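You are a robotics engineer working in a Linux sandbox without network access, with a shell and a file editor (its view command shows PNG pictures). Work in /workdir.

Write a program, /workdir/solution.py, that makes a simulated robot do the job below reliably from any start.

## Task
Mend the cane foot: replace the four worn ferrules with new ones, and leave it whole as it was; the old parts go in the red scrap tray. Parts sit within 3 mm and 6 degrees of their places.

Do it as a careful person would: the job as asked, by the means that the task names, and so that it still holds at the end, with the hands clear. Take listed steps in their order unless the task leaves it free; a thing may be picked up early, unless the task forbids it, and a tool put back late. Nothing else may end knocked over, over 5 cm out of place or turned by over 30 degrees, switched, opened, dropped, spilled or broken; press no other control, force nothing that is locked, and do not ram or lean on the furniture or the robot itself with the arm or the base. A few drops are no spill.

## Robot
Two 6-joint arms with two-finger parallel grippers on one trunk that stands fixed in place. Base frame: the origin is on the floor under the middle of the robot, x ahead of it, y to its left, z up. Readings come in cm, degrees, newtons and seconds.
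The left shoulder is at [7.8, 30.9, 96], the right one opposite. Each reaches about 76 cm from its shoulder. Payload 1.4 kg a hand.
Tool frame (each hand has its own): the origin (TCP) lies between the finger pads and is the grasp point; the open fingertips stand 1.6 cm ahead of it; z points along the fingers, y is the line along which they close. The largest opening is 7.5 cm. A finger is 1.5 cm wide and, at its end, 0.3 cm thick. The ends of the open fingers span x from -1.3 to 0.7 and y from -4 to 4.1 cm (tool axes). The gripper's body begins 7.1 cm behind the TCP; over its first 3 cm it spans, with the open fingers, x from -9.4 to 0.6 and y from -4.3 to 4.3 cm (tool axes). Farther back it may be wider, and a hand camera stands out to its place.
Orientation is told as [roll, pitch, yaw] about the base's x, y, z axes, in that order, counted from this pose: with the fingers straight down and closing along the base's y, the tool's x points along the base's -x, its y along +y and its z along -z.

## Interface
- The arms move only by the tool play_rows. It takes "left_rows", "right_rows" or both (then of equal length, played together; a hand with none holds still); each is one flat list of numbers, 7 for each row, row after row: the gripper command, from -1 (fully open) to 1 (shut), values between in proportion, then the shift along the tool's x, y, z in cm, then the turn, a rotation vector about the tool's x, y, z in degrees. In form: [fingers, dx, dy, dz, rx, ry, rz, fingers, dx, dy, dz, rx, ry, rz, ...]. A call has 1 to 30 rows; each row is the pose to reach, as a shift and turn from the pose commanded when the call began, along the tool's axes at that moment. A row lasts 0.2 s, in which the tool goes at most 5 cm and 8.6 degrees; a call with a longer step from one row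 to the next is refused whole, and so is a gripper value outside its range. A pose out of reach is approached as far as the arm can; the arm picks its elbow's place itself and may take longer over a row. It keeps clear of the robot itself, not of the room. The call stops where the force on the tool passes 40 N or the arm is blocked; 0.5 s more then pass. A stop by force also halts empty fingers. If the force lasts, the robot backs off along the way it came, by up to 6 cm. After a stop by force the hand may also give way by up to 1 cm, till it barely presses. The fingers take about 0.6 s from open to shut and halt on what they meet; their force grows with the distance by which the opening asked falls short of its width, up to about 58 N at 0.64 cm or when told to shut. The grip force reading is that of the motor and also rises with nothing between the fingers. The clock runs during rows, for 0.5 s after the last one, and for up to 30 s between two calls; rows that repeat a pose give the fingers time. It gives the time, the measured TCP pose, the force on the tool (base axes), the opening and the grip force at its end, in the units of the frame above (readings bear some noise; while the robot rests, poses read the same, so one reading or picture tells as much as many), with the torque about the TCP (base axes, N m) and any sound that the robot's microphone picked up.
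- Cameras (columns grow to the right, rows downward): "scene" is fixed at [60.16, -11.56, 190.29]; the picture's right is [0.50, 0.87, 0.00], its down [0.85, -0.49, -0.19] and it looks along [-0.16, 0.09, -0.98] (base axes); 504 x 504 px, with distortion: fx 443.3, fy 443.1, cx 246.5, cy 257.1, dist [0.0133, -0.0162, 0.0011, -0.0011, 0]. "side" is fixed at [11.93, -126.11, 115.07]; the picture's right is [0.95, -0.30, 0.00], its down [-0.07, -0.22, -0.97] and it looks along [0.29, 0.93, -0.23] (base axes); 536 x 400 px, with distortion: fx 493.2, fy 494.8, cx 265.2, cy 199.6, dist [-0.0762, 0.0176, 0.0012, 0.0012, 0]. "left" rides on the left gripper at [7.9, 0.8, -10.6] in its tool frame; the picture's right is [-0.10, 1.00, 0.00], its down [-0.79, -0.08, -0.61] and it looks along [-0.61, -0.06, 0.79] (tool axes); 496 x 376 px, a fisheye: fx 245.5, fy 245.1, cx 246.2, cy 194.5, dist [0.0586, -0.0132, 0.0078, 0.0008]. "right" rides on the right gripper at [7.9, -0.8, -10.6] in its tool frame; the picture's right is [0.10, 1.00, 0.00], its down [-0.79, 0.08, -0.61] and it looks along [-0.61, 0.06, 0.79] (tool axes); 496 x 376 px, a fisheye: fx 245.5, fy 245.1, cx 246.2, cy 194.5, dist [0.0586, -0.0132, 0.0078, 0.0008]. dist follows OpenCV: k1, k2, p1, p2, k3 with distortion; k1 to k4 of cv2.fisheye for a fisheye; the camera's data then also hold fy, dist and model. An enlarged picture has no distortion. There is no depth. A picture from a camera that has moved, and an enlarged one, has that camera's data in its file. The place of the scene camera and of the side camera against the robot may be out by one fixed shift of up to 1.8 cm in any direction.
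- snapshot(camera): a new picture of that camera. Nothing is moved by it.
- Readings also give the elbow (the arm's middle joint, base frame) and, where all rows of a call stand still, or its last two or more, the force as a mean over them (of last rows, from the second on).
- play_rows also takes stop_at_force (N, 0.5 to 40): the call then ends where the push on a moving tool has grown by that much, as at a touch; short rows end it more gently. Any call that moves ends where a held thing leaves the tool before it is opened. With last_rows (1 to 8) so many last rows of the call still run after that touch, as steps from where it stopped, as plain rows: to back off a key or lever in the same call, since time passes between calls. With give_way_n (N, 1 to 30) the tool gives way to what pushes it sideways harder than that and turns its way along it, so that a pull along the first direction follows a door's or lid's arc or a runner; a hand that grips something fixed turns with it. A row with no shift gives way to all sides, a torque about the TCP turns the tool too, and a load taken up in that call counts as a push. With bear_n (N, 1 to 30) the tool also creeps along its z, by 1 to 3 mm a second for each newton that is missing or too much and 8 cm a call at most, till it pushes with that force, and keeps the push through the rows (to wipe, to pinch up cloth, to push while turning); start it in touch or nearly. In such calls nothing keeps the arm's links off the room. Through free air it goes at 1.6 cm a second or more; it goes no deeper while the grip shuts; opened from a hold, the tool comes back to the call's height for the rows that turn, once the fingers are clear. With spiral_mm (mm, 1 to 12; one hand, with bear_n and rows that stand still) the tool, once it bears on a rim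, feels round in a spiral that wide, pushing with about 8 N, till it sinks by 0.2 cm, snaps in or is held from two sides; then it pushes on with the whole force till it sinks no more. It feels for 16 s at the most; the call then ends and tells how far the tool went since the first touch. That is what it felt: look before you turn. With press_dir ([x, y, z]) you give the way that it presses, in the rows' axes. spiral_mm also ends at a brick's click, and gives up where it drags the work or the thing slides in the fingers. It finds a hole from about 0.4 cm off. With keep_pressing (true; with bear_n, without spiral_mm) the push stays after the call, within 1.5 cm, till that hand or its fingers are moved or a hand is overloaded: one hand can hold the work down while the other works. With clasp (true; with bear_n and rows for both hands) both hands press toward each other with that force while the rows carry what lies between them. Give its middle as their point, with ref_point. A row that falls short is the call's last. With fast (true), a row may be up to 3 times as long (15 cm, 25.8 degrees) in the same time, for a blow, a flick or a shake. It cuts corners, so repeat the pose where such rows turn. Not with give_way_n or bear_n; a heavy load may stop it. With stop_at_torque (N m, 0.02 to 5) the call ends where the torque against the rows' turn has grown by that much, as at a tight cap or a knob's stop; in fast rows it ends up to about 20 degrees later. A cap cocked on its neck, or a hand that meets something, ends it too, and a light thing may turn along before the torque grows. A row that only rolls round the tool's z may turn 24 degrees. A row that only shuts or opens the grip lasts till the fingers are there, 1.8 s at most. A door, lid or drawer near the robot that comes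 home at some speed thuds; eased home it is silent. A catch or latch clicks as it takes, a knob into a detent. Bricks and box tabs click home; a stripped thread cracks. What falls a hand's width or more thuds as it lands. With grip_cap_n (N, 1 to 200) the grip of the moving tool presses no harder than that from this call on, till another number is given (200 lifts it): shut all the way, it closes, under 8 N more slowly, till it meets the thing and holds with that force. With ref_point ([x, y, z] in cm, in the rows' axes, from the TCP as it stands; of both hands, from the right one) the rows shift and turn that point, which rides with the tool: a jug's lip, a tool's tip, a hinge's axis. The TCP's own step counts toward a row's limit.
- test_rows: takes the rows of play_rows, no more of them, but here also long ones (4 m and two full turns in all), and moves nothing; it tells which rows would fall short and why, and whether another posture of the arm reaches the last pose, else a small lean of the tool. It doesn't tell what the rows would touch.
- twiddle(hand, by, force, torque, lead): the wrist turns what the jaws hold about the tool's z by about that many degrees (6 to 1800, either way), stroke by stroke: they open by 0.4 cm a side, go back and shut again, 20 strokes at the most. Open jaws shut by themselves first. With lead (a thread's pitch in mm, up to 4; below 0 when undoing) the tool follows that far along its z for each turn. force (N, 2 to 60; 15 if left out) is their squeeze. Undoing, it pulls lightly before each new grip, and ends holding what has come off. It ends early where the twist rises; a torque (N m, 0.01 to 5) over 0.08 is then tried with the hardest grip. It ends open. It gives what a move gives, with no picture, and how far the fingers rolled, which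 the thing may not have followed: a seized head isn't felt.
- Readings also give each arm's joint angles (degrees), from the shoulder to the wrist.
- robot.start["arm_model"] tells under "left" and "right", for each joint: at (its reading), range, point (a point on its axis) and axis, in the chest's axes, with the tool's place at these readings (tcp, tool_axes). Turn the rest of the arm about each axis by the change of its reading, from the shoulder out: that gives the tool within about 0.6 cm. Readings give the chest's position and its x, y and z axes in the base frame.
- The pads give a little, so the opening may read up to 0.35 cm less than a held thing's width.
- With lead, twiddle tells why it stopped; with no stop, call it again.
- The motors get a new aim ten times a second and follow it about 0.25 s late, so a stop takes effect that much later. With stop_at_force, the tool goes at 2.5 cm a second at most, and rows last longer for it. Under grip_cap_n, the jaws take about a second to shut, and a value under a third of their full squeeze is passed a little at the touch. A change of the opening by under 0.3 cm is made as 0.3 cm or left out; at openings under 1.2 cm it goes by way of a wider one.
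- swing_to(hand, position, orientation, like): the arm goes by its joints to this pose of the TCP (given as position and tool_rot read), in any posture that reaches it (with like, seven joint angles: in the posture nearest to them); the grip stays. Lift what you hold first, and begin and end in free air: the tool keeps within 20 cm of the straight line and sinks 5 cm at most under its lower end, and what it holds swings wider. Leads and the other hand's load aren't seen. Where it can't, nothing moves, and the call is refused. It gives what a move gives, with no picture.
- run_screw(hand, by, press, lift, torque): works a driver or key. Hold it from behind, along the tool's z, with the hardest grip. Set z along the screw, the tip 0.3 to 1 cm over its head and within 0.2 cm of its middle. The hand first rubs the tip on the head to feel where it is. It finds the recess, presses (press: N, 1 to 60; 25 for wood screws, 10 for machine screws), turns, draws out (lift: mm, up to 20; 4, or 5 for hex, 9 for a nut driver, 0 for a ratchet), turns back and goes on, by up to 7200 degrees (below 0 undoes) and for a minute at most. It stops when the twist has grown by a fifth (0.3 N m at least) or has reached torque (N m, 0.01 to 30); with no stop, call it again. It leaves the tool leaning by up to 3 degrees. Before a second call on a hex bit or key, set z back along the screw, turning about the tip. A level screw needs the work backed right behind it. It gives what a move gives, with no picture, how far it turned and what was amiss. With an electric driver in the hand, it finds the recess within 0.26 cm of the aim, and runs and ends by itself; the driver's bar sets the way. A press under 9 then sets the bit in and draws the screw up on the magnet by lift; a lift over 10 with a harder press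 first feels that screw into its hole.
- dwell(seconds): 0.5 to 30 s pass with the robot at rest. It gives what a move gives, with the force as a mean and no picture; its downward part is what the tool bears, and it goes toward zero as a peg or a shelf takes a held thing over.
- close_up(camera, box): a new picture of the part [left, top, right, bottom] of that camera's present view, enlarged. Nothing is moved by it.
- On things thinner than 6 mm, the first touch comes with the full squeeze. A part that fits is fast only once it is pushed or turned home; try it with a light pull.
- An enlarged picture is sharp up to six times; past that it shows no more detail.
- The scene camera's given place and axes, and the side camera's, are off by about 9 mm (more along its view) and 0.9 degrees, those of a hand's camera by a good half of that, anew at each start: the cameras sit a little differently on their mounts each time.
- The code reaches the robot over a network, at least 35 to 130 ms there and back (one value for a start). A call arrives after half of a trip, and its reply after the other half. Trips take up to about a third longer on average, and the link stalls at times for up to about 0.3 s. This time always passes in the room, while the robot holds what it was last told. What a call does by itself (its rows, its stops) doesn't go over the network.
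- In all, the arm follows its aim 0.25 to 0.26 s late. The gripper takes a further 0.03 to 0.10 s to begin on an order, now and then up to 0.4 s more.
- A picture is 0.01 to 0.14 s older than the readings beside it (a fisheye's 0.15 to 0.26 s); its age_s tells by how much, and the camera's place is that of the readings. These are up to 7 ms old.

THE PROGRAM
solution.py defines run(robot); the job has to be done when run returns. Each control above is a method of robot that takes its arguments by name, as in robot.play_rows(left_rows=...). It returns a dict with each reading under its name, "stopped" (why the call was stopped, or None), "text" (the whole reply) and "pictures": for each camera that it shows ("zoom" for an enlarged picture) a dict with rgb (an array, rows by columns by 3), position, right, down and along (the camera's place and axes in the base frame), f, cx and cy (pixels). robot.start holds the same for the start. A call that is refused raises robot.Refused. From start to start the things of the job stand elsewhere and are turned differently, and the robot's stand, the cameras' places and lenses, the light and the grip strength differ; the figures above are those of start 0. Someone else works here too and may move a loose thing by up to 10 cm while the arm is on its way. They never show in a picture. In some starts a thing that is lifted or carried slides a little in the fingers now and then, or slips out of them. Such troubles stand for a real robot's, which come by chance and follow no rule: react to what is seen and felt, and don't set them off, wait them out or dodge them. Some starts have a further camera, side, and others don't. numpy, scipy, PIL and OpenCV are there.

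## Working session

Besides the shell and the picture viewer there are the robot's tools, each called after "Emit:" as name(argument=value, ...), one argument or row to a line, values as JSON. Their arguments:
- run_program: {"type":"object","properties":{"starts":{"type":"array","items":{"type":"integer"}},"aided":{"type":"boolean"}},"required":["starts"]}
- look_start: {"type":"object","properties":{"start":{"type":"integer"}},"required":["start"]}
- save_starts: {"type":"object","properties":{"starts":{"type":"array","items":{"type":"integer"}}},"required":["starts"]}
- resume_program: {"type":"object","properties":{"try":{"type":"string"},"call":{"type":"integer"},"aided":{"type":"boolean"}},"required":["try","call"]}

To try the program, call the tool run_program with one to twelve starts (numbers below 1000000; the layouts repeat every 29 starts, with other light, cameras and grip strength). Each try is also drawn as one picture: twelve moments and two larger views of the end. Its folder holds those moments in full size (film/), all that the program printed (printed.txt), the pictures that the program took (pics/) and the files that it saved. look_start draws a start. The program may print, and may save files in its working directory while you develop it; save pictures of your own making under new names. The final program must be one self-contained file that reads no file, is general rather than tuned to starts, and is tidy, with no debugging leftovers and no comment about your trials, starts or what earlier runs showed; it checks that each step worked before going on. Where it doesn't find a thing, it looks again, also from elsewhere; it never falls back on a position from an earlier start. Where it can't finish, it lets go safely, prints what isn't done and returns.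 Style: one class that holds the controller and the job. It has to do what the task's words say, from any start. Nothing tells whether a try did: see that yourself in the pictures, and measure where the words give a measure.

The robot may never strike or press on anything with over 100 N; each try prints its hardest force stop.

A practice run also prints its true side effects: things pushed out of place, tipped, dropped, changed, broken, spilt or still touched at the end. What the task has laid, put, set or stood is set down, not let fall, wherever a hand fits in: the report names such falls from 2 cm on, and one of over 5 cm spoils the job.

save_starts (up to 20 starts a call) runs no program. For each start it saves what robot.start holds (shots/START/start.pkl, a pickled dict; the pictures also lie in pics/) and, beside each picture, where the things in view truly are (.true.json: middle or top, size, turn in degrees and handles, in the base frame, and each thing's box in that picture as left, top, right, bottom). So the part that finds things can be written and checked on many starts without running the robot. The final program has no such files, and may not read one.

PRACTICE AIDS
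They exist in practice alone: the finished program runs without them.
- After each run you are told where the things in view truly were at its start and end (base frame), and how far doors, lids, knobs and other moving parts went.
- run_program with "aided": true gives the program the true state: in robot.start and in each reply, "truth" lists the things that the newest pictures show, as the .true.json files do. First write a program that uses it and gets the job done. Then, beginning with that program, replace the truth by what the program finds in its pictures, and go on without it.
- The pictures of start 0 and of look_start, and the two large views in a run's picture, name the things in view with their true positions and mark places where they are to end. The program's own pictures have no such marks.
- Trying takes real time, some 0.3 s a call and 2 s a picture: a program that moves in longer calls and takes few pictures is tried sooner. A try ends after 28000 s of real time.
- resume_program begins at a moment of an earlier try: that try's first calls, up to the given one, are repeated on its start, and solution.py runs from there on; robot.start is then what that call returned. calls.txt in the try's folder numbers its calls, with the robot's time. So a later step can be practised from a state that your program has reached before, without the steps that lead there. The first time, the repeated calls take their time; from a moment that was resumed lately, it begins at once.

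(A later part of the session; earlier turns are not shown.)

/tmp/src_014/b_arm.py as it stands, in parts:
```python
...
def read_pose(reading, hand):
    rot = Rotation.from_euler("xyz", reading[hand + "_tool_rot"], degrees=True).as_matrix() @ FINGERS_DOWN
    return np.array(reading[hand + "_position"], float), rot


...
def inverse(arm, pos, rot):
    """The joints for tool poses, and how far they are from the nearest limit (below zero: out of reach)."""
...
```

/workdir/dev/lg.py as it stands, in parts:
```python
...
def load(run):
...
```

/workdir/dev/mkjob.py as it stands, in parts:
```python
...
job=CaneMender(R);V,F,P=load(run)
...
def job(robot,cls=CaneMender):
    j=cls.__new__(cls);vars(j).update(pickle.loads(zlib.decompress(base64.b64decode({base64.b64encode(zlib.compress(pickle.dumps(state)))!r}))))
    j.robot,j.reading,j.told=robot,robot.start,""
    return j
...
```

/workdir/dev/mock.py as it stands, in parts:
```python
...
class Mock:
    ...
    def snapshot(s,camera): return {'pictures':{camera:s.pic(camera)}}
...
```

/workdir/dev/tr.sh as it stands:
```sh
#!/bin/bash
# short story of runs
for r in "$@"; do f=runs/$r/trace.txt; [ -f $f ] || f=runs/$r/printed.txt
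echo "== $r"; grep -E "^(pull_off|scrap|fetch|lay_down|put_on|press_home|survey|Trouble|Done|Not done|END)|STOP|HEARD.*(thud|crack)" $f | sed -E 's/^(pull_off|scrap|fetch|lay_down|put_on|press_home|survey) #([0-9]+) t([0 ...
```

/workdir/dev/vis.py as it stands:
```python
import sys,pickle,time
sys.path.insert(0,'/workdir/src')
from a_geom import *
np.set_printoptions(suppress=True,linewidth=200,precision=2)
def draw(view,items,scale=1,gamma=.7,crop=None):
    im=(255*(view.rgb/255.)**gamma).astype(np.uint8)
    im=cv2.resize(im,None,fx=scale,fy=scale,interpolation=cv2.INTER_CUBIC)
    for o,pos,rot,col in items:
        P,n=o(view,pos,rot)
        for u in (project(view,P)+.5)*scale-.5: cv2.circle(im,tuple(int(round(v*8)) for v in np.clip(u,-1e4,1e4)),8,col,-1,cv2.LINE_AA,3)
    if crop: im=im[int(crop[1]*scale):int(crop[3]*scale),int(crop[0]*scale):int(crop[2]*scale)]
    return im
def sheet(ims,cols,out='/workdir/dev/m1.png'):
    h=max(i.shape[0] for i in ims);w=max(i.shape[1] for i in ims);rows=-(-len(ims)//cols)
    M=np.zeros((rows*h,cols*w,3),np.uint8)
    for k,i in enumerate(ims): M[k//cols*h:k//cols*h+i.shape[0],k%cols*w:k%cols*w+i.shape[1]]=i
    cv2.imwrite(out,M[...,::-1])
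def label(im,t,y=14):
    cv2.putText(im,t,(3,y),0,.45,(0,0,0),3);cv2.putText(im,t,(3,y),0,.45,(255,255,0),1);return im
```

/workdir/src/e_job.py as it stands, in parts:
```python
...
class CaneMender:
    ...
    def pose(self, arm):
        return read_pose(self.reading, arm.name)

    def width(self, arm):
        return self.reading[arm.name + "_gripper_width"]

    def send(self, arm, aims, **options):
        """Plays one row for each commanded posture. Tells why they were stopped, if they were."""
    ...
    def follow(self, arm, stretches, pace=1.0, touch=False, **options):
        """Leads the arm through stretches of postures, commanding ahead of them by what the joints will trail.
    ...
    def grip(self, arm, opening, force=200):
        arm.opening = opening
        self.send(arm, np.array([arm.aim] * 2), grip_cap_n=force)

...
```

Emit:
run_program(
  starts=[9,12,21,3,11,15,20,24,26,27],
  aided=true,
)

```text
start 9: the program ran to its end; ended at 565 s after 273 calls; force stops 0; side effects: none; picture: runs/020_start9/film.png
truly, at the start (base frame, cm): new ferrule middle [58.5, 32.3, 76.6], turned -92.0 degrees; new ferrule middle [47.3, 19.7, 75.4], turned 76.0 degrees; new ferrule middle [52.1, 22.3, 75.4], turned 177.0 degrees; new ferrule middle [53.7, 6.3, 75.4], turned 174.0 degrees; worn ferrule middle [42.5, -14.5, 84.4], turned -90.0 degrees; worn ferrule middle [54.5, -14.5, 84.4], turned -90.0 degrees; worn ferrule middle [42.5, -31.5, 84.4], turned -90.0 degrees; worn ferrule middle [54.5, -31.5, 84.4], turned -90.0 degrees; red scrap tray top [60.3, -38.1, 74.4], turned 65.0 degrees; scrap tray middle [60.3, -38.1, 75.7], turned 65.0 degrees
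truly, at the end (base frame, cm): new ferrule middle [54.5, -14.5, 84.4], turned -129.0 degrees; new ferrule middle [42.5, -14.5, 84.4], turned -137.0 degrees; new ferrule middle [54.5, -31.5, 84.4], turned 141.0 degrees; new ferrule middle [42.5, -31.5, 84.4], turned 165.0 degrees; worn ferrule middle [54.0, -39.3, 76.4], turned -97.0 degrees; worn ferrule middle [63.6, -36.8, 76.4], turned -74.0 degrees; worn ferrule middle [61.2, -39.4, 76.4], turned -88.0 degrees; worn ferrule middle [66.0, -41.9, 76.4], turned -72.0 degrees; red scrap tray top [60.5, -38.2, 74.4], turned 65.0 degrees
Trouble: a ferrule has shifted in the fingers; Trouble: no ferrule is to be seen on a leg; END calls 273 t 565 cpu 73 wall 971

start 12: the program ran to its end; ended at 1103 s after 689 calls; force stops 0; side effects: none; picture: runs/020_start12/film.png
truly, at the start (base frame, cm): new ferrule middle [47.0, 4.4, 75.4], turned -73.0 degrees; new ferrule middle [63.8, 3.3, 75.4], turned -136.0 degrees; new ferrule middle [46.1, 23.8, 76.0], turned -128.0 degrees; new ferrule middle [44.4, 44.6, 75.4], turned 148.0 degrees; worn ferrule middle [42.5, -14.5, 84.4], turned -90.0 degrees; worn ferrule middle [54.5, -14.5, 84.4], turned -90.0 degrees; worn ferrule middle [42.5, -31.5, 84.4], turned -90.0 degrees; worn ferrule middle [54.5, -31.5, 84.4], turned -90.0 degrees; red scrap tray top [57.9, -40.0, 74.4], turned -114.0 degrees; peg board middle [53.5, 29.1, 75.3], turned -59.0 degrees
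truly, at the end (base frame, cm): new ferrule middle [42.5, -31.5, 84.4], turned -153.0 degrees; new ferrule middle [42.5, -14.5, 84.4], turned -137.0 degrees; new ferrule middle [22.7, -2.5, 6.0], turned 105.0 degrees; new ferrule middle [54.5, -31.5, 84.4], turned 66.0 degrees; worn ferrule middle [61.1, -39.6, 76.4], turned -86.0 degrees; worn ferrule middle [62.8, -45.0, 76.4], turned -90.0 degrees; worn ferrule middle [56.5, -42.0, 76.4], turned -89.0 degrees; worn ferrule middle [50.3, -39.6, 76.4], turned -91.0 degrees; red scrap tray top [57.9, -40.0, 74.4], turned -114.0 degrees; peg board middle [53.5, 29.1, 75.3], turned -59.0 degrees
hi; Trouble: the right arm was stopped in row 7 (right hand): the held thi; Trouble: a ferrule is not where it was seen; Trouble: a ferrule is not where it was seen; Trouble: a ferrule is not where it was seen; Trouble: a ferrule is not where it was seen; Traceback (most recent call last):;     if _t() > 1100: raise TimeoutError("development cap"); TimeoutError: development cap; END calls 689 t 1101 cpu 284 wall 2271

start 21: the program ran to its end; ended at 495 s after 244 calls; force stops 0; side effects: none; picture: runs/020_start21/film.png
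truly, at the start (base frame, cm): new ferrule middle [55.5, 26.8, 75.4], turned -30.0 degrees; new ferrule middle [42.8, 30.0, 75.4], turned -151.0 degrees; new ferrule middle [48.1, 16.2, 75.4], turned -169.0 degrees; new ferrule middle [43.3, 53.7, 75.4], turned 38.0 degrees; worn ferrule middle [37.5, -4.5, 84.4], turned -90.0 degrees; worn ferrule middle [49.5, -4.5, 84.4], turned -90.0 degrees; worn ferrule middle [37.5, -21.5, 84.4], turned -90.0 degrees; worn ferrule middle [49.5, -21.5, 84.4], turned -90.0 degrees; red scrap tray top [48.9, -30.7, 74.4], turned 23.0 degrees; peg board middle [45.0, 42.0, 75.3], turned -90.0 degrees; scrap tray middle [48.9, -30.7, 75.7], turned 23.0 degrees
truly, at the end (base frame, cm): new ferrule middle [37.5, -4.5, 84.4], turned -112.0 degrees; new ferrule middle [49.5, -21.5, 84.4], turned -120.0 degrees; new ferrule middle [37.5, -21.5, 84.4], turned -157.0 degrees; new ferrule middle [49.5, -4.5, 84.4], turned -116.0 degrees; worn ferrule middle [50.6, -31.0, 76.4], turned -98.0 degrees; worn ferrule middle [47.7, -25.8, 76.4], turned -76.0 degrees; worn ferrule middle [45.0, -31.1, 76.4], turned -91.0 degrees; worn ferrule middle [48.3, -35.3, 76.4], turned -90.0 degrees; red scrap tray top [49.1, -30.6, 74.4], turned 23.0 degrees; peg board middle [45.0, 42.0, 75.3], turned -90.0 degrees; scrap tray middle [49.1, -30.6, 75.7], turned 23.0 degrees
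END calls 244 t 493 cpu 65 wall 856

start 3: the program ran to its end; ended at 622 s after 297 calls; force stops 0; side effects: none; picture: runs/020_start3/film.png
truly, at the start (base frame, cm): new ferrule middle [56.1, 9.9, 75.4], turned 79.0 degrees; new ferrule middle [41.2, 3.0, 75.4], turned -164.0 degrees; new ferrule middle [59.6, 38.6, 75.4], turned 94.0 degrees; new ferrule middle [66.9, 26.0, 75.4], turned 29.0 degrees; worn ferrule middle [42.5, -14.5, 84.4], turned -90.0 degrees; worn ferrule middle [54.5, -14.5, 84.4], turned -90.0 degrees; worn ferrule middle [42.5, -31.5, 84.4], turned -90.0 degrees; worn ferrule middle [54.5, -31.5, 84.4], turned -90.0 degrees; red scrap tray top [53.0, -44.5, 74.4], turned -90.0 degrees; peg board middle [49.6, 27.6, 75.3], turned -89.0 degrees; scrap tray middle [53.0, -44.5, 75.7], turned -90.0 degrees
truly, at the end (base frame, cm): new ferrule middle [42.5, -14.5, 84.4], turned -139.0 degrees; new ferrule middle [42.5, -31.5, 84.4], turned 150.0 degrees; new ferrule middle [54.5, -14.5, 84.4], turned -157.0 degrees; new ferrule middle [54.5, -31.5, 84.4], turned 31.0 degrees; worn ferrule middle [51.7, -42.4, 76.4], turned -99.0 degrees; worn ferrule middle [59.2, -42.5, 76.4], turned -90.0 degrees; worn ferrule middle [46.2, -41.8, 76.4], turned -90.0 degrees; worn ferrule middle [55.7, -46.3, 76.4], turned -91.0 degrees; red scrap tray top [53.0, -44.5, 74.4], turned -90.0 degrees; peg board middle [49.6, 27.6, 75.3], turned -89.0 degrees; scrap tray middle [53.0, -44.5, 75.7], turned -90.0 degrees
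Trouble: the right hand shut on 0.0 cm, which is no ferrule; Trouble: something holds the right arm back; END calls 297 t 620 cpu 87 wall 1045

start 11: the program ran to its end; ended at 381 s after 196 calls; force stops 0; side effects: none; picture: runs/020_start11/film.png
truly, at the start (base frame, cm): new ferrule middle [35.5, -17.8, 75.4], turned -87.0 degrees; new ferrule middle [45.8, 19.5, 75.4], turned 73.0 degrees; new ferrule middle [58.4, 4.1, 75.4], turned 112.0 degrees; new ferrule middle [47.1, 2.8, 76.6], turned 99.0 degrees; worn ferrule middle [37.5, -39.5, 84.4], turned -90.0 degrees; worn ferrule middle [49.5, -39.5, 84.4], turned -90.0 degrees; worn ferrule middle [37.5, -56.5, 84.4], turned -90.0 degrees; worn ferrule middle [49.5, -56.5, 84.4], turned -90.0 degrees; red scrap tray top [48.0, -69.5, 74.4], turned -90.0 degrees; peg board middle [47.0, 5.8, 75.3], turned -82.0 degrees; scrap tray middle [48.0, -69.5, 75.7], turned -90.0 degrees
truly, at the end (base frame, cm): new ferrule middle [37.5, -39.5, 84.4], turned -161.0 degrees; new ferrule middle [49.5, -56.5, 84.4], turned 157.0 degrees; new ferrule middle [49.5, -39.5, 84.4], turned 161.0 degrees; new ferrule middle [37.5, -56.5, 84.4], turned 134.0 degrees; worn ferrule middle [41.0, -67.1, 76.4], turned -90.0 degrees; worn ferrule middle [48.8, -67.2, 76.4], turned -90.0 degrees; worn ferrule middle [45.7, -71.2, 76.4], turned -81.0 degrees; worn ferrule middle [54.7, -68.8, 76.4], turned -105.0 degrees; red scrap tray top [48.3, -69.7, 74.4], turned -90.0 degrees
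END calls 196 t 380 cpu 47 wall 691

start 15: the program ran to its end; ended at 1104 s after 805 calls; force stops 0; side effects: none; picture: runs/020_start15/film.png
truly, at the start (base frame, cm): new ferrule middle [29.6, 39.7, 75.4], turned 131.0 degrees; new ferrule middle [13.0, 64.7, 75.4], turned 92.0 degrees; new ferrule middle [36.7, 22.4, 75.4], turned -140.0 degrees; new ferrule middle [26.6, 25.9, 75.4], turned -136.0 degrees; worn ferrule middle [40.3, 12.7, 84.4], turned -45.0 degrees; worn ferrule middle [48.8, 21.2, 84.4], turned -45.0 degrees; worn ferrule middle [52.3, 0.7, 84.4], turned -45.0 degrees; worn ferrule middle [60.8, 9.2, 84.4], turned -45.0 degrees; red scrap tray top [68.9, -1.1, 74.4], turned -45.0 degrees; peg board middle [12.7, 50.9, 75.3], turned -45.0 degrees; cane leaflet middle [61.2, 51.7, 87.3], turned -25.0 degrees; scrap tray middle [68.9, -1.1, 75.7], turned -45.0 degrees
truly, at the end (base frame, cm): new ferrule middle [29.6, 39.7, 75.4], turned 131.0 degrees; new ferrule middle [13.0, 64.7, 75.4], turned 92.0 degrees; new ferrule middle [36.7, 22.4, 75.4], turned -140.0 degrees; new ferrule middle [26.6, 25.9, 75.4], turned -136.0 degrees; worn ferrule middle [32.7, 31.6, 76.0], turned -45.0 degrees; worn ferrule middle [50.7, 34.2, 76.0], turned -24.0 degrees; worn ferrule middle [39.7, 36.1, 76.0], turned -44.0 degrees; worn ferrule middle [45.2, 41.4, 76.0], turned -37.0 degrees; red scrap tray top [68.9, -1.1, 74.4], turned -45.0 degrees
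Traceback (most recent call last):;     if _t() > 1100: raise TimeoutError("development cap"); TimeoutError: development cap; END calls 805 t 1104 cpu 390 wall 2365

start 20: the program ran to its end; ended at 530 s after 246 calls; force stops 0; side effects: none; picture: runs/020_start20/film.png
truly, at the start (base frame, cm): new ferrule middle [57.6, 16.7, 75.4], turned -77.0 degrees; new ferrule middle [55.0, 42.5, 75.4], turned 160.0 degrees; new ferrule middle [39.9, -1.5, 75.4], turned -150.0 degrees; new ferrule middle [57.1, 12.8, 75.4], turned 112.0 degrees; worn ferrule middle [42.5, -14.5, 84.4], turned -90.0 degrees; worn ferrule middle [54.5, -14.5, 84.4], turned -90.0 degrees; worn ferrule middle [42.5, -31.5, 84.4], turned -90.0 degrees; worn ferrule middle [54.5, -31.5, 84.4], turned -90.0 degrees; red scrap tray top [53.0, -44.5, 74.4], turned -90.0 degrees; peg board middle [50.2, 29.9, 75.3], turned -83.0 degrees; scrap tray middle [53.0, -44.5, 75.7], turned -90.0 degrees
truly, at the end (base frame, cm): new ferrule middle [42.5, -14.5, 84.4], turned -56.0 degrees; new ferrule middle [54.5, -31.5, 84.4], turned 152.0 degrees; new ferrule middle [42.5, -31.5, 84.4], turned -157.0 degrees; new ferrule middle [54.5, -14.5, 84.4], turned -117.0 degrees; worn ferrule middle [52.3, -43.0, 76.4], turned -98.0 degrees; worn ferrule middle [59.7, -43.1, 76.4], turned -90.0 degrees; worn ferrule middle [46.9, -42.9, 76.4], turned -90.0 degrees; worn ferrule middle [55.9, -47.1, 76.4], turned -90.0 degrees; red scrap tray top [53.0, -44.5, 74.4], turned -90.0 degrees; scrap tray middle [53.0, -44.5, 75.7], turned -90.0 degrees; peg board middle [50.2, 29.9, 75.3], turned -83.0 degrees
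Trouble: the hand camera can't tell how a ferrule lies; END calls 246 t 529 cpu 72 wall 966

start 24: the program ran to its end; ended at 469 s after 228 calls; force stops 0; side effects: none; picture: runs/020_start24/film.png
truly, at the start (base frame, cm): new ferrule middle [40.7, 35.7, 75.4], turned 117.0 degrees; new ferrule middle [48.4, 41.1, 75.4], turned 34.0 degrees; new ferrule middle [60.5, 26.6, 76.6], turned 175.0 degrees; new ferrule middle [66.8, 24.6, 75.4], turned 93.0 degrees; worn ferrule middle [42.5, -14.5, 84.4], turned -90.0 degrees; worn ferrule middle [54.5, -14.5, 84.4], turned -90.0 degrees; worn ferrule middle [42.5, -31.5, 84.4], turned -90.0 degrees; worn ferrule middle [54.5, -31.5, 84.4], turned -90.0 degrees; red scrap tray top [53.0, -44.5, 74.4], turned -90.0 degrees; scrap tray middle [53.0, -44.5, 75.7], turned -90.0 degrees; peg board middle [59.1, 31.1, 75.3], turned -91.0 degrees
truly, at the end (base frame, cm): new ferrule middle [54.5, -31.5, 84.4], turned 152.0 degrees; new ferrule middle [54.5, -14.5, 84.4], turned -116.0 degrees; new ferrule middle [42.5, -14.5, 84.4], turned -132.0 degrees; new ferrule middle [42.5, -31.5, 84.4], turned 120.0 degrees; worn ferrule middle [51.6, -42.7, 76.4], turned -98.0 degrees; worn ferrule middle [59.7, -42.6, 76.4], turned -90.0 degrees; worn ferrule middle [46.3, -42.0, 76.4], turned -90.0 degrees; worn ferrule middle [55.9, -46.3, 76.4], turned -90.0 degrees; red scrap tray top [53.0, -44.5, 74.4], turned -90.0 degrees; scrap tray middle [53.0, -44.5, 75.7], turned -90.0 degrees
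END calls 228 t 467 cpu 54 wall 819

start 26: the program ran to its end; ended at 577 s after 282 calls; force stops 0; side effects: none; picture: runs/020_start26/film.png
truly, at the start (base frame, cm): new ferrule middle [52.9, 17.4, 75.4], turned 163.0 degrees; new ferrule middle [46.4, 11.3, 75.4], turned -101.0 degrees; new ferrule middle [56.3, 24.0, 75.4], turned -128.0 degrees; new ferrule middle [50.6, 41.7, 76.6], turned -163.0 degrees; worn ferrule middle [37.5, -9.5, 84.4], turned -90.0 degrees; worn ferrule middle [49.5, -9.5, 84.4], turned -90.0 degrees; worn ferrule middle [37.5, -26.5, 84.4], turned -90.0 degrees; worn ferrule middle [49.5, -26.5, 84.4], turned -90.0 degrees; red scrap tray top [48.0, -39.5, 74.4], turned -90.0 degrees; peg board middle [50.9, 36.7, 75.3], turned -84.0 degrees; scrap tray middle [48.0, -39.5, 75.7], turned -90.0 degrees
truly, at the end (base frame, cm): new ferrule middle [37.5, -9.5, 84.4], turned -79.0 degrees; new ferrule middle [37.5, -26.5, 84.4], turned 153.0 degrees; new ferrule middle [49.5, -26.5, 84.4], turned -155.0 degrees; new ferrule middle [49.5, -9.5, 84.4], turned 172.0 degrees; worn ferrule middle [46.6, -37.8, 76.4], turned -90.0 degrees; worn ferrule middle [50.5, -42.0, 76.4], turned -83.0 degrees; worn ferrule middle [41.0, -37.3, 76.4], turned -98.0 degrees; worn ferrule middle [51.9, -37.6, 76.4], turned -98.0 degrees; red scrap tray top [48.0, -39.5, 74.4], turned -90.0 degrees; scrap tray middle [48.0, -39.5, 75.7], turned -90.0 degrees; peg board middle [50.9, 36.7, 75.3], turned -84.0 degrees
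Trouble: a ferrule has shifted in the fingers; Trouble: no ferrule is to be seen on a leg; END calls 282 t 576 cpu 83 wall 1070

start 27: the program ran to its end; ended at 508 s after 247 calls; force stops 0; side effects: none; picture: runs/020_start27/film.png
truly, at the start (base frame, cm): new ferrule middle [59.0, 12.9, 75.4], turned -176.0 degrees; new ferrule middle [50.3, 39.6, 76.0], turned 117.0 degrees; new ferrule middle [51.8, 9.5, 75.4], turned 127.0 degrees; new ferrule middle [40.4, 31.7, 75.4], turned 147.0 degrees; worn ferrule middle [42.5, -14.5, 84.4], turned -90.0 degrees; worn ferrule middle [54.5, -14.5, 84.4], turned -90.0 degrees; worn ferrule middle [42.5, -31.5, 84.4], turned -90.0 degrees; worn ferrule middle [54.5, -31.5, 84.4], turned -90.0 degrees; red scrap tray top [62.0, -31.4, 74.4], turned -175.0 degrees; peg board middle [52.2, 31.4, 75.3], turned -102.0 degrees
truly, at the end (base frame, cm): new ferrule middle [42.5, -14.5, 84.4], turned -149.0 degrees; new ferrule middle [54.5, -14.5, 84.4], turned -171.0 degrees; new ferrule middle [42.5, -31.5, 84.4], turned -131.0 degrees; new ferrule middle [54.5, -31.5, 84.4], turned 155.0 degrees; worn ferrule middle [61.9, -25.0, 76.4], turned -98.0 degrees; worn ferrule middle [59.1, -38.4, 76.4], turned -75.0 degrees; worn ferrule middle [67.7, -33.1, 76.4], turned -76.0 degrees; worn ferrule middle [63.5, -37.5, 76.4], turned -91.0 degrees; red scrap tray top [62.1, -31.4, 74.4], turned -175.0 degrees; peg board middle [52.2, 31.4, 75.3], turned -102.0 degrees
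END calls 247 t 507 cpu 57 wall 881
```

```bash
cd /workdir; cat /tmp/bash_jobs.1000/3f58e362028e/stdout | cut -c1-600; dev/tr.sh 020_start{12,15,3,9,20,26} | sed 's/seize //g' | cut -c1-1500
```

```text
9 fitted 4 scrap 4 t 368 wall 59 relays 4 gap (0.09, 'cane', 291) [] [] Done: four new ferrules are fitted, and the worn ones are in the scrap tray.
15 fitted 1 scrap 4 t 1102 wall 798 relays 27 gap (0.09, 'cane', 132) ['MOVED', 'SLIP', 'fall 13.3', 'SLIP', 'fall 2.7', 'SLIP', 'fall 4.6', 'SLIP', 'SLIP'] ['a ferrule has slipped out of the left hand', 'no ferrule is to be seen on a leg', 'a ferrule has slipped out of the left hand', 'the left arm was the thing left the tool'] n travel
    self.follow(arm, [stretch[1:] for stretch in stretches])
    ~~~~~~~~~~~^^^^^^^^^^^^^^^^^^^^^^^^^^^^^^^^^^^^^^^^^^^^^
  File "/workdir/solution.py", line 1651, in follow
    ok = super().follow(arm, stretches, pace, touch, **o)
  File "/workdir/solution.py", line 909, in follow
    stopped = self.send(arm, np.array(aims[1:] + aims[-1:]), **options)
  File "/workdir/solution.py", line 1640, in send
    if _t() > 1100: raise TimeoutError("development cap")
                    ^^^^^^^^^^^^^^^^^^^^^^^^^^^^^^^^^^^^^
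TimeoutError: development cap

END calls 1467 t 1102 cpu 772 wall 798

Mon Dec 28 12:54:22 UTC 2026
== 020_start12
pull#13 scrap#15 pull#26 scrap#28 pull#38 scrap#40 pull#50 scrap#52 survey#57 fetch#66 lay#73 fetch#77 put_on#86 Trouble: the ferrule in the hand is not to be seen lay#99 survey#103 press#113 Trouble: no ferrule is to be seen on a leg survey#115 fetch#124 put_on#130 press#141 fetch#150 lay#158 STOP 160 (left hand): the held thing left the tool [] Trouble: the left arm was (left hand): the held thing left the tool survey#163 fetch#171 lay#179 fetch#183 put_on#193 press#208 fetch#218 STOP 226 (left hand): the held thing left the tool [] Trouble: the left arm was (left hand): the held thing left the tool survey#229 fetch#236 lay#242 STOP 244 (left hand): the held thing left the tool [] Trouble: the left arm was (left hand): the held thing left the tool survey#247 fetch#254 lay#260 survey#264 fetch#271 STOP 280 (right hand): the held thing left the tool [] Trouble: the right arm was (right hand): the held thing left the tool survey#283 fetch#290 lay#297 fetch#301 put_on#309 STOP 311 (right hand): the held thing left the tool ['heard: thud, thud'] Trouble: the right arm was (right hand): the held thing left the tool survey#314 fetch#373 lay#382 fetch#386 put_on#393 press#406 survey#416 fetch#460 Trouble: a ferrule is not where it was seen survey#464 fetch#506 Trouble: a ferrule is not where it was seen survey#510 fetch#566 Trouble: a ferrule is not where it was seen survey#570 fetch#627 Trouble: a ferrule is not where it was seen survey#631 fetch#689 END calls 689 t 1101 cpu 284 w
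== 020_start15
pull#13 scrap#15 lay#15 survey#19 pull#43 scrap#45 lay#45 survey#49 pull#75 STOP 77 (left hand): the arm was blocked [] STOP 79 (left hand): the arm was blocked ['heard: pop'] scrap#80 lay#80 survey#84 pull#110 scrap#112 lay#112 survey#116 fetch#137 scrap#143 lay#143 survey#147 fetch#167 scrap#173 lay#173 survey#177 fetch#198 scrap#205 lay#205 survey#209 fetch#229 scrap#235 lay#235 survey#239 fetch#259 scrap#266 lay#266 survey#270 fetch#291 scrap#297 lay#297 survey#301 fetch#320 scrap#328 lay#328 survey#332 fetch#352 scrap#358 lay#358 survey#362 fetch#372 scrap#378 lay#378 survey#382 fetch#402 scrap#409 lay#409 survey#413 fetch#433 scrap#440 lay#440 survey#444 fetch#465 scrap#472 lay#472 survey#476 fetch#497 scrap#504 lay#504 survey#508 fetch#528 scrap#535 lay#535 survey#539 fetch#558 scrap#565 lay#565 survey#569 fetch#588 scrap#595 lay#595 survey#599 fetch#620 scrap#628 lay#628 survey#632 fetch#653 scrap#661 lay#661 survey#665 fetch#686 scrap#692 lay#692 survey#696 fetch#715 scrap#722 lay#722 survey#726 fetch#746 scrap#752 lay#752 survey#756 fetch#776 scrap#782 lay#782 survey#786 fetch#805 END calls 805 t 1104 cpu 390 wall 2365 
== 020_start3
pull#13 scrap#16 pull#27 scrap#30 pull#42 scrap#44 pull#55 scrap#57 survey#62 fetch#71 lay#77 fetch#81 put_on#88 press#101 fetch#110 lay#118 fetch#122 put_on#130 press#143 fetch#153 lay#161 fetch#165 Trouble: the right hand shut on 0.0 cm, which is no ferrule survey#175 fetch#182 lay#190 fetch#194 Trouble: something holds the right arm back survey#198 fetch#203 lay#211 fetch#215 put_on#223 press#238 fetch#248 lay#255 fetch#259 put_on#268 press#283 survey#292 Done: four new ferrules are fitted, and the worn ones are in the scrap tray. END calls 297 t 620 cpu 87 wall 1045 
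== 020_start9
pull#15 scrap#17 pull#27 scrap#29 pull#40 STOP 42 (right hand): the arm was blocked [] scrap#44 pull#54 scrap#56 survey#61 fetch#66 lay#74 fetch#78 put_on#86 press#101 fetch#110 lay#117 fetch#121 put_on#129 press#142 fetch#152 lay#160 fetch#164 put_on#173 Trouble: a ferrule has shifted in the fingers lay#185 survey#189 press#193 Trouble: no ferrule is to be seen on a leg survey#195 fetch#199 put_on#206 press#217 fetch#226 lay#235 fetch#239 put_on#247 press#260 survey#271 Done: four new ferrules are fitted, and the worn ones are in the scrap tray. END calls 273 t 565 cpu 73 wall 971 
== 020_start20
pull#13 scrap#15 pull#25 scrap#27 pull#37 scrap#39 pull#49 scrap#51 survey#56 fetch#62 lay#68 fetch#72 put_on#81 press#94 fetch#103 Trouble: the hand camera can't tell how a ferrule lies survey#111 fetch#117 lay#123 fetch#127 put_on#136 press#149 fetch#158 lay#166 fetch#170 put_on#178 press#190 fetch#199 lay#207 fetch#211 put_on#218 press#233 survey#243 Done: four new ferrules are fitted, and the worn ones are in the scrap tray. END calls 246 t 529 cpu 72 wall 966 
== 020_start26
pull#13 scrap#15 pull#25 scrap#27 pull#38 scrap#40 pull#51 scrap#53 survey#58 fetch#64 lay#71 fetch#75 put_on#84 press#98 fetch#107 lay#115 fetch#119 put_on#126 Trouble: a ferrule has shifted in the fingers lay#132 survey#136 press#143 Trouble: no ferrule is to be seen on a leg survey#145 fetch#151 put_on#158 press#171 fetch#181 lay#189 fetch#193 put_on#202 press#213 fetch#224 lay#232 fetch#236 put_on#243 press#269 survey#279 Done: four new ferrules are fitted, and the worn ones are in the scrap tray. END calls 282 t 576 cpu 83 wall 1070 
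```

View /workdir/runs/020_start15/film.png

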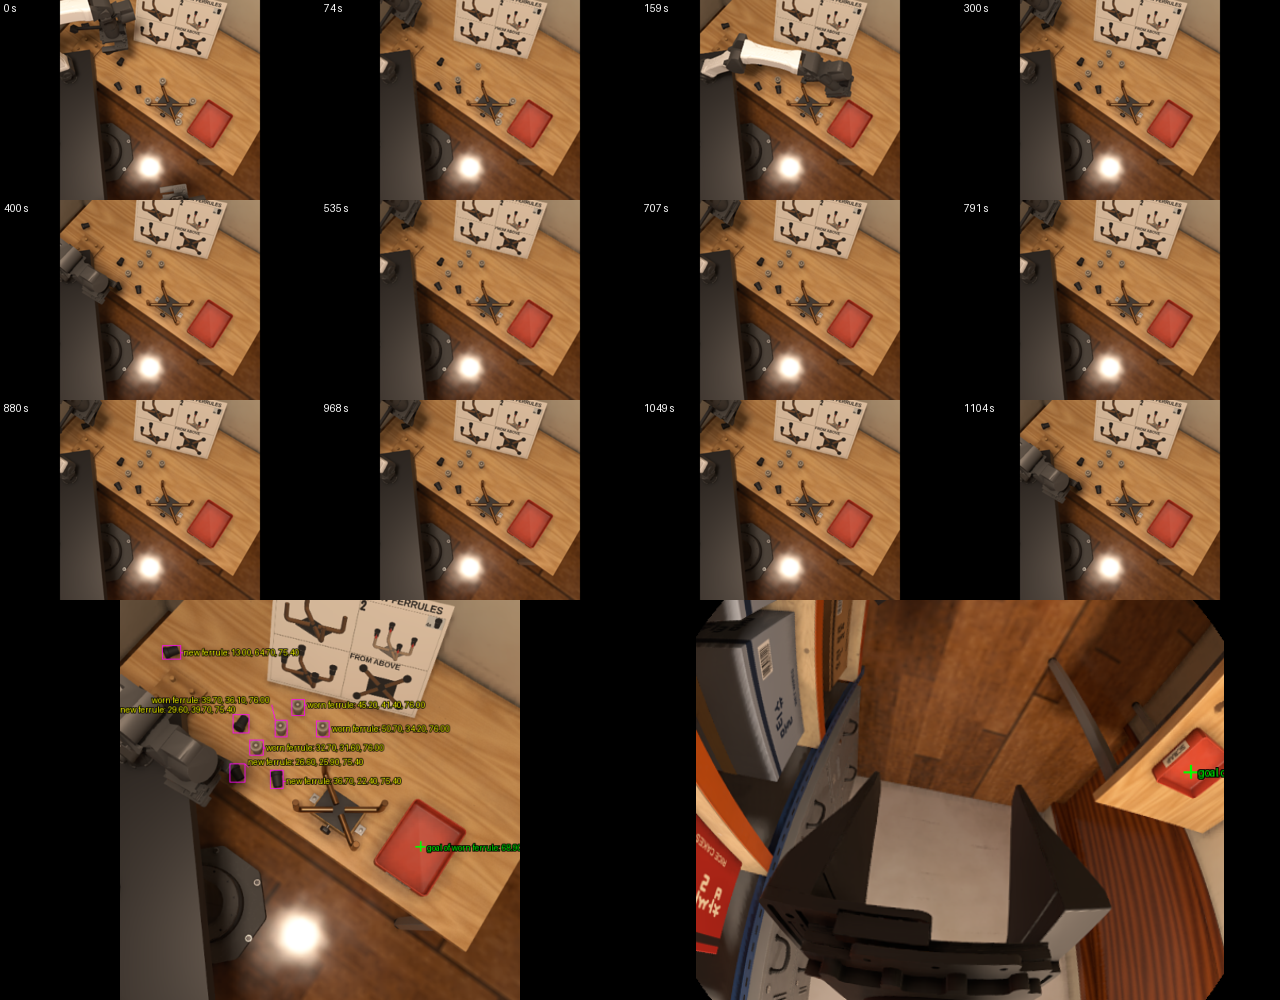

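```bash
cd /workdir && cat > dev/sp.py <<'EOF'
import sys; sys.path.insert(0,'/workdir/dev')
from lg import *
np.set_printoptions(suppress=True,precision=1,linewidth=200)
run=sys.argv[1];a,b=map(int,sys.argv[2:4])
L=pickle.load(open(f'/workdir/runs/{run}/log.pkl','rb'))
for e in L:
    if e[0]=='play' and a<=e[1]<=b:
        h=e[2];r=e[5];w=r[h+'_gripper_width']
        if w>4.2: continue
        p,R=read_pose(r,h)
        ts=sorted([t for t in r.get('truth',[]) if 'ferrule' in t['name']],key=lambda t:np.linalg.norm(np.array(t['centre'])-p))[:1]
        print(e[1],h[0],'t',r['t'],'rows',len(e[3]),p,'tilt %d'%np.degrees(np.arcsin(-R[2,0])),'w',w,'f',r[h+'_finger_force'],[(((np.array(t['centre'])-p)@R).round(1).tolist(),t['tilt']) for t in ts],(r['stopped'] or '')[:60])
EOF
python dev/sp.py 020_start12 10 313 | cut -c1-170 | awk 'NR<8 || $1>66' | head -120
```

```text
13 r t 19.3 rows 2 [ 42.1 -31.6  85.5] tilt 10 w 3.08 f 57.2 [([-0.2, 0.1, 1.2], 0)] 
14 r t 21.7 rows 9 [ 43.8 -31.7  88.9] tilt 15 w 3.08 f 57.0 [([-0.2, -0.0, 1.1], 3)] 
15 r t 23.1 rows 4 [ 41.8 -31.6  91.2] tilt 9 w 3.08 f 57.0 [([-0.1, -0.0, 1.3], 3)] 
16 r t 25.8 rows 9 [ 55.2 -41.7  83.3] tilt 19 w 3.08 f 57.1 [([-0.2, -0.1, 1.0], 7)] 
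18 r t 27.7 rows 6 [ 55.6 -41.6  77.8] tilt 20 w 3.08 f 57.2 [([-0.2, -0.4, 1.0], 8)] 
19 r t 28.9 rows 2 [ 55.6 -41.6  77.6] tilt 20 w 4.18 f 0.1 [([-0.4, -0.4, 1.4], 0)] 
20 r t 30.8 rows 6 [ 55.3 -41.5  82.9] tilt 19 w 4.18 f 0.1 [([1.0, -0.5, 6.6], 0)] 
72 l t 122.9 rows 2 [45.7  3.4 76.1] tilt 18 w 2.96 f 3.0 [([-1.0, 1.0, 1.1], 82)] 
73 l t 124.8 rows 6 [45.5  3.5 80.6] tilt 17 w 2.96 f 2.4 [([-0.9, 1.0, 1.3], 81)] 
74 l t 128.4 rows 9 [44.7 -1.9 79.2] tilt 17 w 2.96 f 3.1 [([-0.4, 1.1, 1.0], 80)] 
75 l t 130.0 rows 5 [44.2 -1.6 76.1] tilt 16 w 2.96 f 2.9 [([-0.3, 1.2, 0.8], 82)] 
76 l t 131.2 rows 2 [44.3 -1.6 76. ] tilt 16 w 4.15 f 0.1 [([-0.4, 1.1, 0.7], 82)] 
77 l t 133.1 rows 6 [44.1 -1.4 81.8] tilt 16 w 4.16 f 0.0 [([1.0, 1.0, 6.3], 82)] 
78 l t 141.9 rows 16 [ 24.6  40.7 102.8] tilt 19 w 4.16 f 0.0 [([-9.1, -6.7, 32.1], 82)] 
85 r t 158.9 rows 2 [44.7 -0.5 76.3] tilt -30 w 2.95 f 3.5 [([0.3, 0.4, 1.2], 82)] 
86 r t 160.7 rows 6 [44.7 -0.8 80.8] tilt -29 w 2.95 f 3.1 [([0.2, 0.4, 1.2], 82)] 
87 r t 165.8 rows 22 [ 41.5 -32.2  91.2] tilt 48 w 2.95 f 3.5 [([0.5, 0.2, 0.2], 2)] 
89 r t 168.3 rows 7 [ 42.9 -31.7  88.6] tilt 46 w 2.95 f 3.6 [([0.5, 0.2, 0.3], 4)] 
91 r t 171.1 rows 9 [ 42.6 -31.5  88.5] tilt 49 w 2.95 f 3.8 [([0.5, 0.2, 0.2], 2)] 
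93 r t 173.9 rows 9 [ 42.5 -31.8  88.5] tilt 51 w 2.95 f 3.9 [([0.5, 0.2, 0.2], 1)] 
95 r t 175.7 rows 4 [ 42.6 -31.8  87.6] tilt 51 w 2.95 f 4.0 [([0.5, 0.2, 0.1], 0)] 
96 r t 180.7 rows 22 [ 43.3 -32.   87. ] tilt 54 w 2.95 f 3.2 [([0.2, 0.3, -0.4], 11)] 
98 r t 183.7 rows 8 [ 43.3 -32.   87. ] tilt 53 w 2.95 f 3.1 [([0.2, 0.3, -0.4], 11)] 
99 r t 185.1 rows 4 [ 43.5 -32.2  91.6] tilt 54 w 2.95 f 3.0 [([0.2, 0.4, -0.3], 10)] 
100 r t 191.9 rows 24 [46.3 -7.1 78.8] tilt -28 w 2.95 f 4.0 [([0.3, 0.6, 0.8], 85)] 
101 r t 193.3 rows 4 [46.6 -6.8 76.1] tilt -28 w 2.95 f 3.2 [([0.3, 0.6, 0.8], 86)] 
129 r t 241.2 rows 2 [47.1 -6.6 76.3] tilt -31 w 2.96 f 3.5 [([0.2, 0.5, 1.2], 82)] 
130 r t 242.8 rows 5 [46.9 -6.9 80.8] tilt -31 w 2.96 f 2.8 [([0.2, 0.5, 1.2], 82)] 
131 r t 248.1 rows 23 [ 41.7 -32.4  91.1] tilt 48 w 2.96 f 3.1 [([0.4, 0.2, 0.1], 1)] 
133 r t 250.9 rows 8 [ 42.7 -31.9  88.4] tilt 49 w 2.96 f 3.0 [([0.3, 0.2, 0.1], 0)] 
135 r t 253.7 rows 9 [ 42.5 -31.8  88.3] tilt 51 w 2.96 f 3.0 [([0.3, 0.2, 0.2], 2)] 
137 r t 255.5 rows 4 [ 42.5 -31.8  87.4] tilt 52 w 2.96 f 3.0 [([0.4, 0.3, 0.2], 3)] 
138 r t 260.3 rows 21 [ 42.7 -31.7  86.2] tilt 52 w 3.11 f 6.7 [([0.3, 0.2, 0.2], 4)] 
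146 r t 272.1 rows 2 [ 41.9 -31.6  85.7] tilt 11 w 3.05 f 57.1 [([-0.4, 0.2, 1.3], 0)] 
147 r t 273.7 rows 5 [ 41.8 -31.6  85.6] tilt 11 w 3.05 f 56.8 [([-0.5, 0.1, 1.2], 0)] 
148 r t 276.1 rows 9 [ 41.9 -31.6  85.6] tilt 11 w 3.05 f 57.5 [([-0.3, 0.2, 1.3], 0)] 
157 l t 297.5 rows 2 [63.6  2.4 77.4] tilt 45 w 4.0 f 2.2 [([1.4, 0.6, 1.5], 82)] 
158 l t 299.4 rows 6 [63.5  2.6 81.2] tilt 44 w 3.96 f 0.0 [([3.9, 0.5, 4.1], 85)] 
160 l t 303.1 rows 17 [63.2  2.5 81.4] tilt 43 w 0.0 f 0.0 [([3.9, 0.5, 4.6], 82)] 
161 l t 305.3 rows 8 [63.2  2.5 81.4] tilt 43 w 0.0 f 0.1 [([3.9, 0.5, 4.6], 82)] 
178 l t 337.9 rows 2 [63.4  1.9 77.2] tilt 45 w 3.7 f 7.0 [([1.2, 1.0, 1.3], 82)] 
179 l t 339.7 rows 6 [63.2  2.  81. ] tilt 44 w 3.71 f 6.8 [([1.5, 0.9, 1.4], 81)] 
180 l t 344.9 rows 17 [47.3  3.4 79.5] tilt 7 w 3.69 f 5.6 [([-0.1, 0.1, 1.0], 86)] 
181 l t 346.4 rows 4 [47.   3.8 76.4] tilt 7 w 3.69 f 5.1 [([0.1, 0.2, 0.9], 85)] 
192 r t 377.2 rows 2 [46.   4.1 76.1] tilt -35 w 2.95 f 3.3 [([0.5, 0.2, 1.3], 82)] 
193 r t 378.8 rows 5 [45.7  3.8 80.1] tilt -35 w 2.95 f 3.9 [([0.4, 0.3, 1.4], 81)] 
194 r t 384.5 rows 25 [ 42.5 -15.1  92.2] tilt 44 w 2.95 f 3.5 [([0.9, 0.4, 0.5], 1)] 
196 r t 387.1 rows 7 [ 43.4 -14.8  89.5] tilt 42 w 2.95 f 3.3 [([0.9, 0.5, 0.6], 2)] 
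198 r t 389.6 rows 8 [ 43.  -14.9  89. ] tilt 44 w 2.95 f 3.1 [([0.8, 0.3, 0.5], 0)] 
200 r t 392.4 rows 9 [ 43.  -14.6  89. ] tilt 43 w 2.95 f 3.3 [([0.9, 0.5, 0.6], 1)] 
202 r t 395.2 rows 9 [ 42.7 -14.8  88.8] tilt 43 w 2.95 f 3.6 [([0.9, 0.5, 0.6], 1)] 
204 r t 397.0 rows 4 [ 42.8 -14.8  88.1] tilt 43 w 2.95 f 3.5 [([0.8, 0.5, 0.7], 1)] 
205 r t 401.0 rows 17 [ 43.  -14.8  86.8] tilt 44 w 3.1 f 6.1 [([0.9, 0.4, 0.6], 3)] 
214 r t 413.7 rows 2 [ 42.3 -15.   85.7] tilt 9 w 3.07 f 57.1 [([-0.2, 0.4, 1.2], 0)] 
215 r t 415.1 rows 4 [ 42.2 -15.1  85.6] tilt 9 w 3.07 f 57.5 [([-0.3, 0.5, 1.2], 0)] 
216 r t 417.5 rows 9 [ 42.3 -15.1  85.6] tilt 9 w 3.07 f 56.5 [([-0.2, 0.5, 1.3], 0)] 
224 l t 437.9 rows 2 [45.6 22.9 76.7] tilt -34 w 2.98 f 4.8 [([0.5, -0.1, 1.2], 179)] 
226 l t 441.0 rows 5 [45.8 22.9 81.1] tilt -34 w 0.0 f 13.1 [([-2.1, -0.5, 4.7], 180)] 
227 l t 443.2 rows 8 [45.8 22.9 81.1] tilt -34 w 0.0 f 13.2 [([-2.1, -0.5, 4.7], 180)] 
241 l t 471.0 rows 2 [45.6 22.8 76.7] tilt -34 w 2.66 f 4.9 [([0.5, 0.1, 1.2], 178)] 
242 l t 472.6 rows 5 [45.4 22.9 81.2] tilt -34 w 2.58 f 0.0 [([-1.5, 0.3, 3.4], 165)] 
244 l t 475.6 rows 19 [45.3 23.  81.7] tilt -34 w 0.0 f 16.0 [([-2.5, -0.1, 5.2], 180)] 
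245 l t 477.9 rows 8 [45.4 23.  81.7] tilt -34 w 0.0 f 16.5 [([-2.5, -0.1, 5.2], 180)] 
259 l t 505.9 rows 2 [45.2 22.7 76.7] tilt -34 w 2.56 f 6.9 [([0.6, 0.1, 1.3], 179)] 
260 l t 507.5 rows 5 [45.1 22.7 81.2] tilt -33 w 2.54 f 5.0 [([0.4, 0.0, 1.5], 178)] 
261 l t 512.8 rows 18 [47.   4.8 79. ] tilt 44 w 2.54 f 5.2 [([0.5, 0.2, 1.3], 103)] 
262 l t 514.2 rows 4 [47.   4.7 77. ] tilt 45 w 2.54 f 5.0 [([0.5, 0.3, 1.2], 100)] 
278 r t 547.0 rows 2 [47.8  3.9 76.1] tilt -29 w 2.93 f 4.1 [([0.7, -0.1, 1.2], 82)] 
280 r t 550.4 rows 6 [46.6  4.6 80.1] tilt -29 w 0.0 f 3.7 [([-9.2, 5.1, -0.0], 82)] 
281 r t 552.6 rows 8 [46.6  4.7 80.1] tilt -29 w 0.0 f 3.2 [([-9.2, 4.7, 0.1], 82)] 
296 l t 580.6 rows 2 [52.9 -1.8 77. ] tilt 49 w 2.95 f 3.1 [([0.8, 0.2, 1.4], 81)] 
297 l t 582.4 rows 6 [52.5 -1.6 81.1] tilt 48 w 2.95 f 3.3 [([1.0, 0.2, 1.6], 81)] 
298 l t 585.5 rows 7 [48.2 -7.7 78.3] tilt 46 w 2.95 f 2.9 [([1.2, 0.9, 1.8], 79)] 
299 l t 587.1 rows 5 [48.6 -8.  77.1] tilt 48 w 2.95 f 3.3 [([0.8, 0.9, 1.6], 82)] 
300 l t 588.4 rows 2 [48.7 -7.9 76.6] tilt 47 w 4.16 f 0.1 [([0.4, 0.8, 1.3], 82)] 
301 l t 590.2 rows 6 [48.8 -7.9 82.6] tilt 47 w 4.16 f 0.1 [([4.9, 0.6, 5.3], 82)] 
302 l t 596.6 rows 19 [ 25.3  40.9 102.6] tilt 19 w 4.16 f 0.1 [([-8.4, -6.5, 31.7], 82)] 
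308 r t 611.9 rows 2 [49.6 -6.9 76.6] tilt -31 w 2.95 f 3.7 [([0.3, 0.6, 1.6], 82)] 
309 r t 613.5 rows 5 [49.5 -7.1 80.8] tilt -31 w 2.95 f 3.3 [([0.2, 0.5, 1.6], 82)] 
311 r t 617.4 rows 30 [ 49.6 -10.9  88.3] tilt -28 w 0.0 f 4.9 [([0.1, 8.4, 2.9], 0)] 
312 r t 619.6 rows 8 [ 49.6 -10.9  88.3] tilt -28 w 0.0 f 4.1 [([0.1, 8.4, 2.9], 0)] 
```

```bash
cd /workdir && cat > /tmp/y3.py <<'EOF'
def run(robot):
    j=job(robot);arm=j.fitter=j.arms[1];arm.opening=0
    def show(tag):
        r=j.reading;p,R=j.pose(arm)
        ts=sorted([t for t in r.get('truth',[]) if 'ferrule' in t['name']],key=lambda t:np.linalg.norm(np.array(t['centre'])-p))[:1]
        print(tag,r['t'],'w',r['right_gripper_width'],'f',r['right_finger_force'],[(((np.array(t['centre'])-p)@R).round(1).tolist(),t['tilt']) for t in ts],r['stopped'] or '')
    robot.snapshot(camera='right')
    j.send(arm,np.array([arm.aim]));show('start')
    p,R=j.pose(arm);p=p+[3,2,-2]
    for cap in (8,3,15,3,25,3,200,3,15,6,3):
        j.grip(arm,0,cap);show(f'cap {cap}')
        j.send(arm,np.array([arm.aim]*4));show('   later')
        if j.width(arm)<1.5: return
    for cap in (15,200,8,3):
        j.grip(arm,0,cap)
        for k in range(8):
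            j.follow(arm,[[inverse(arm,p+d,R)[0]] for d in ([0,0,0],[0,0,3],[3,5,3],[3,5,0],[0,0,0])],.6,touch=True);show(f'carry {cap}')
            if j.width(arm)<1.5: return
EOF
python dev/mkjob.py 020_start12 86 /tmp/y3.py
```

```text
(no output)
```

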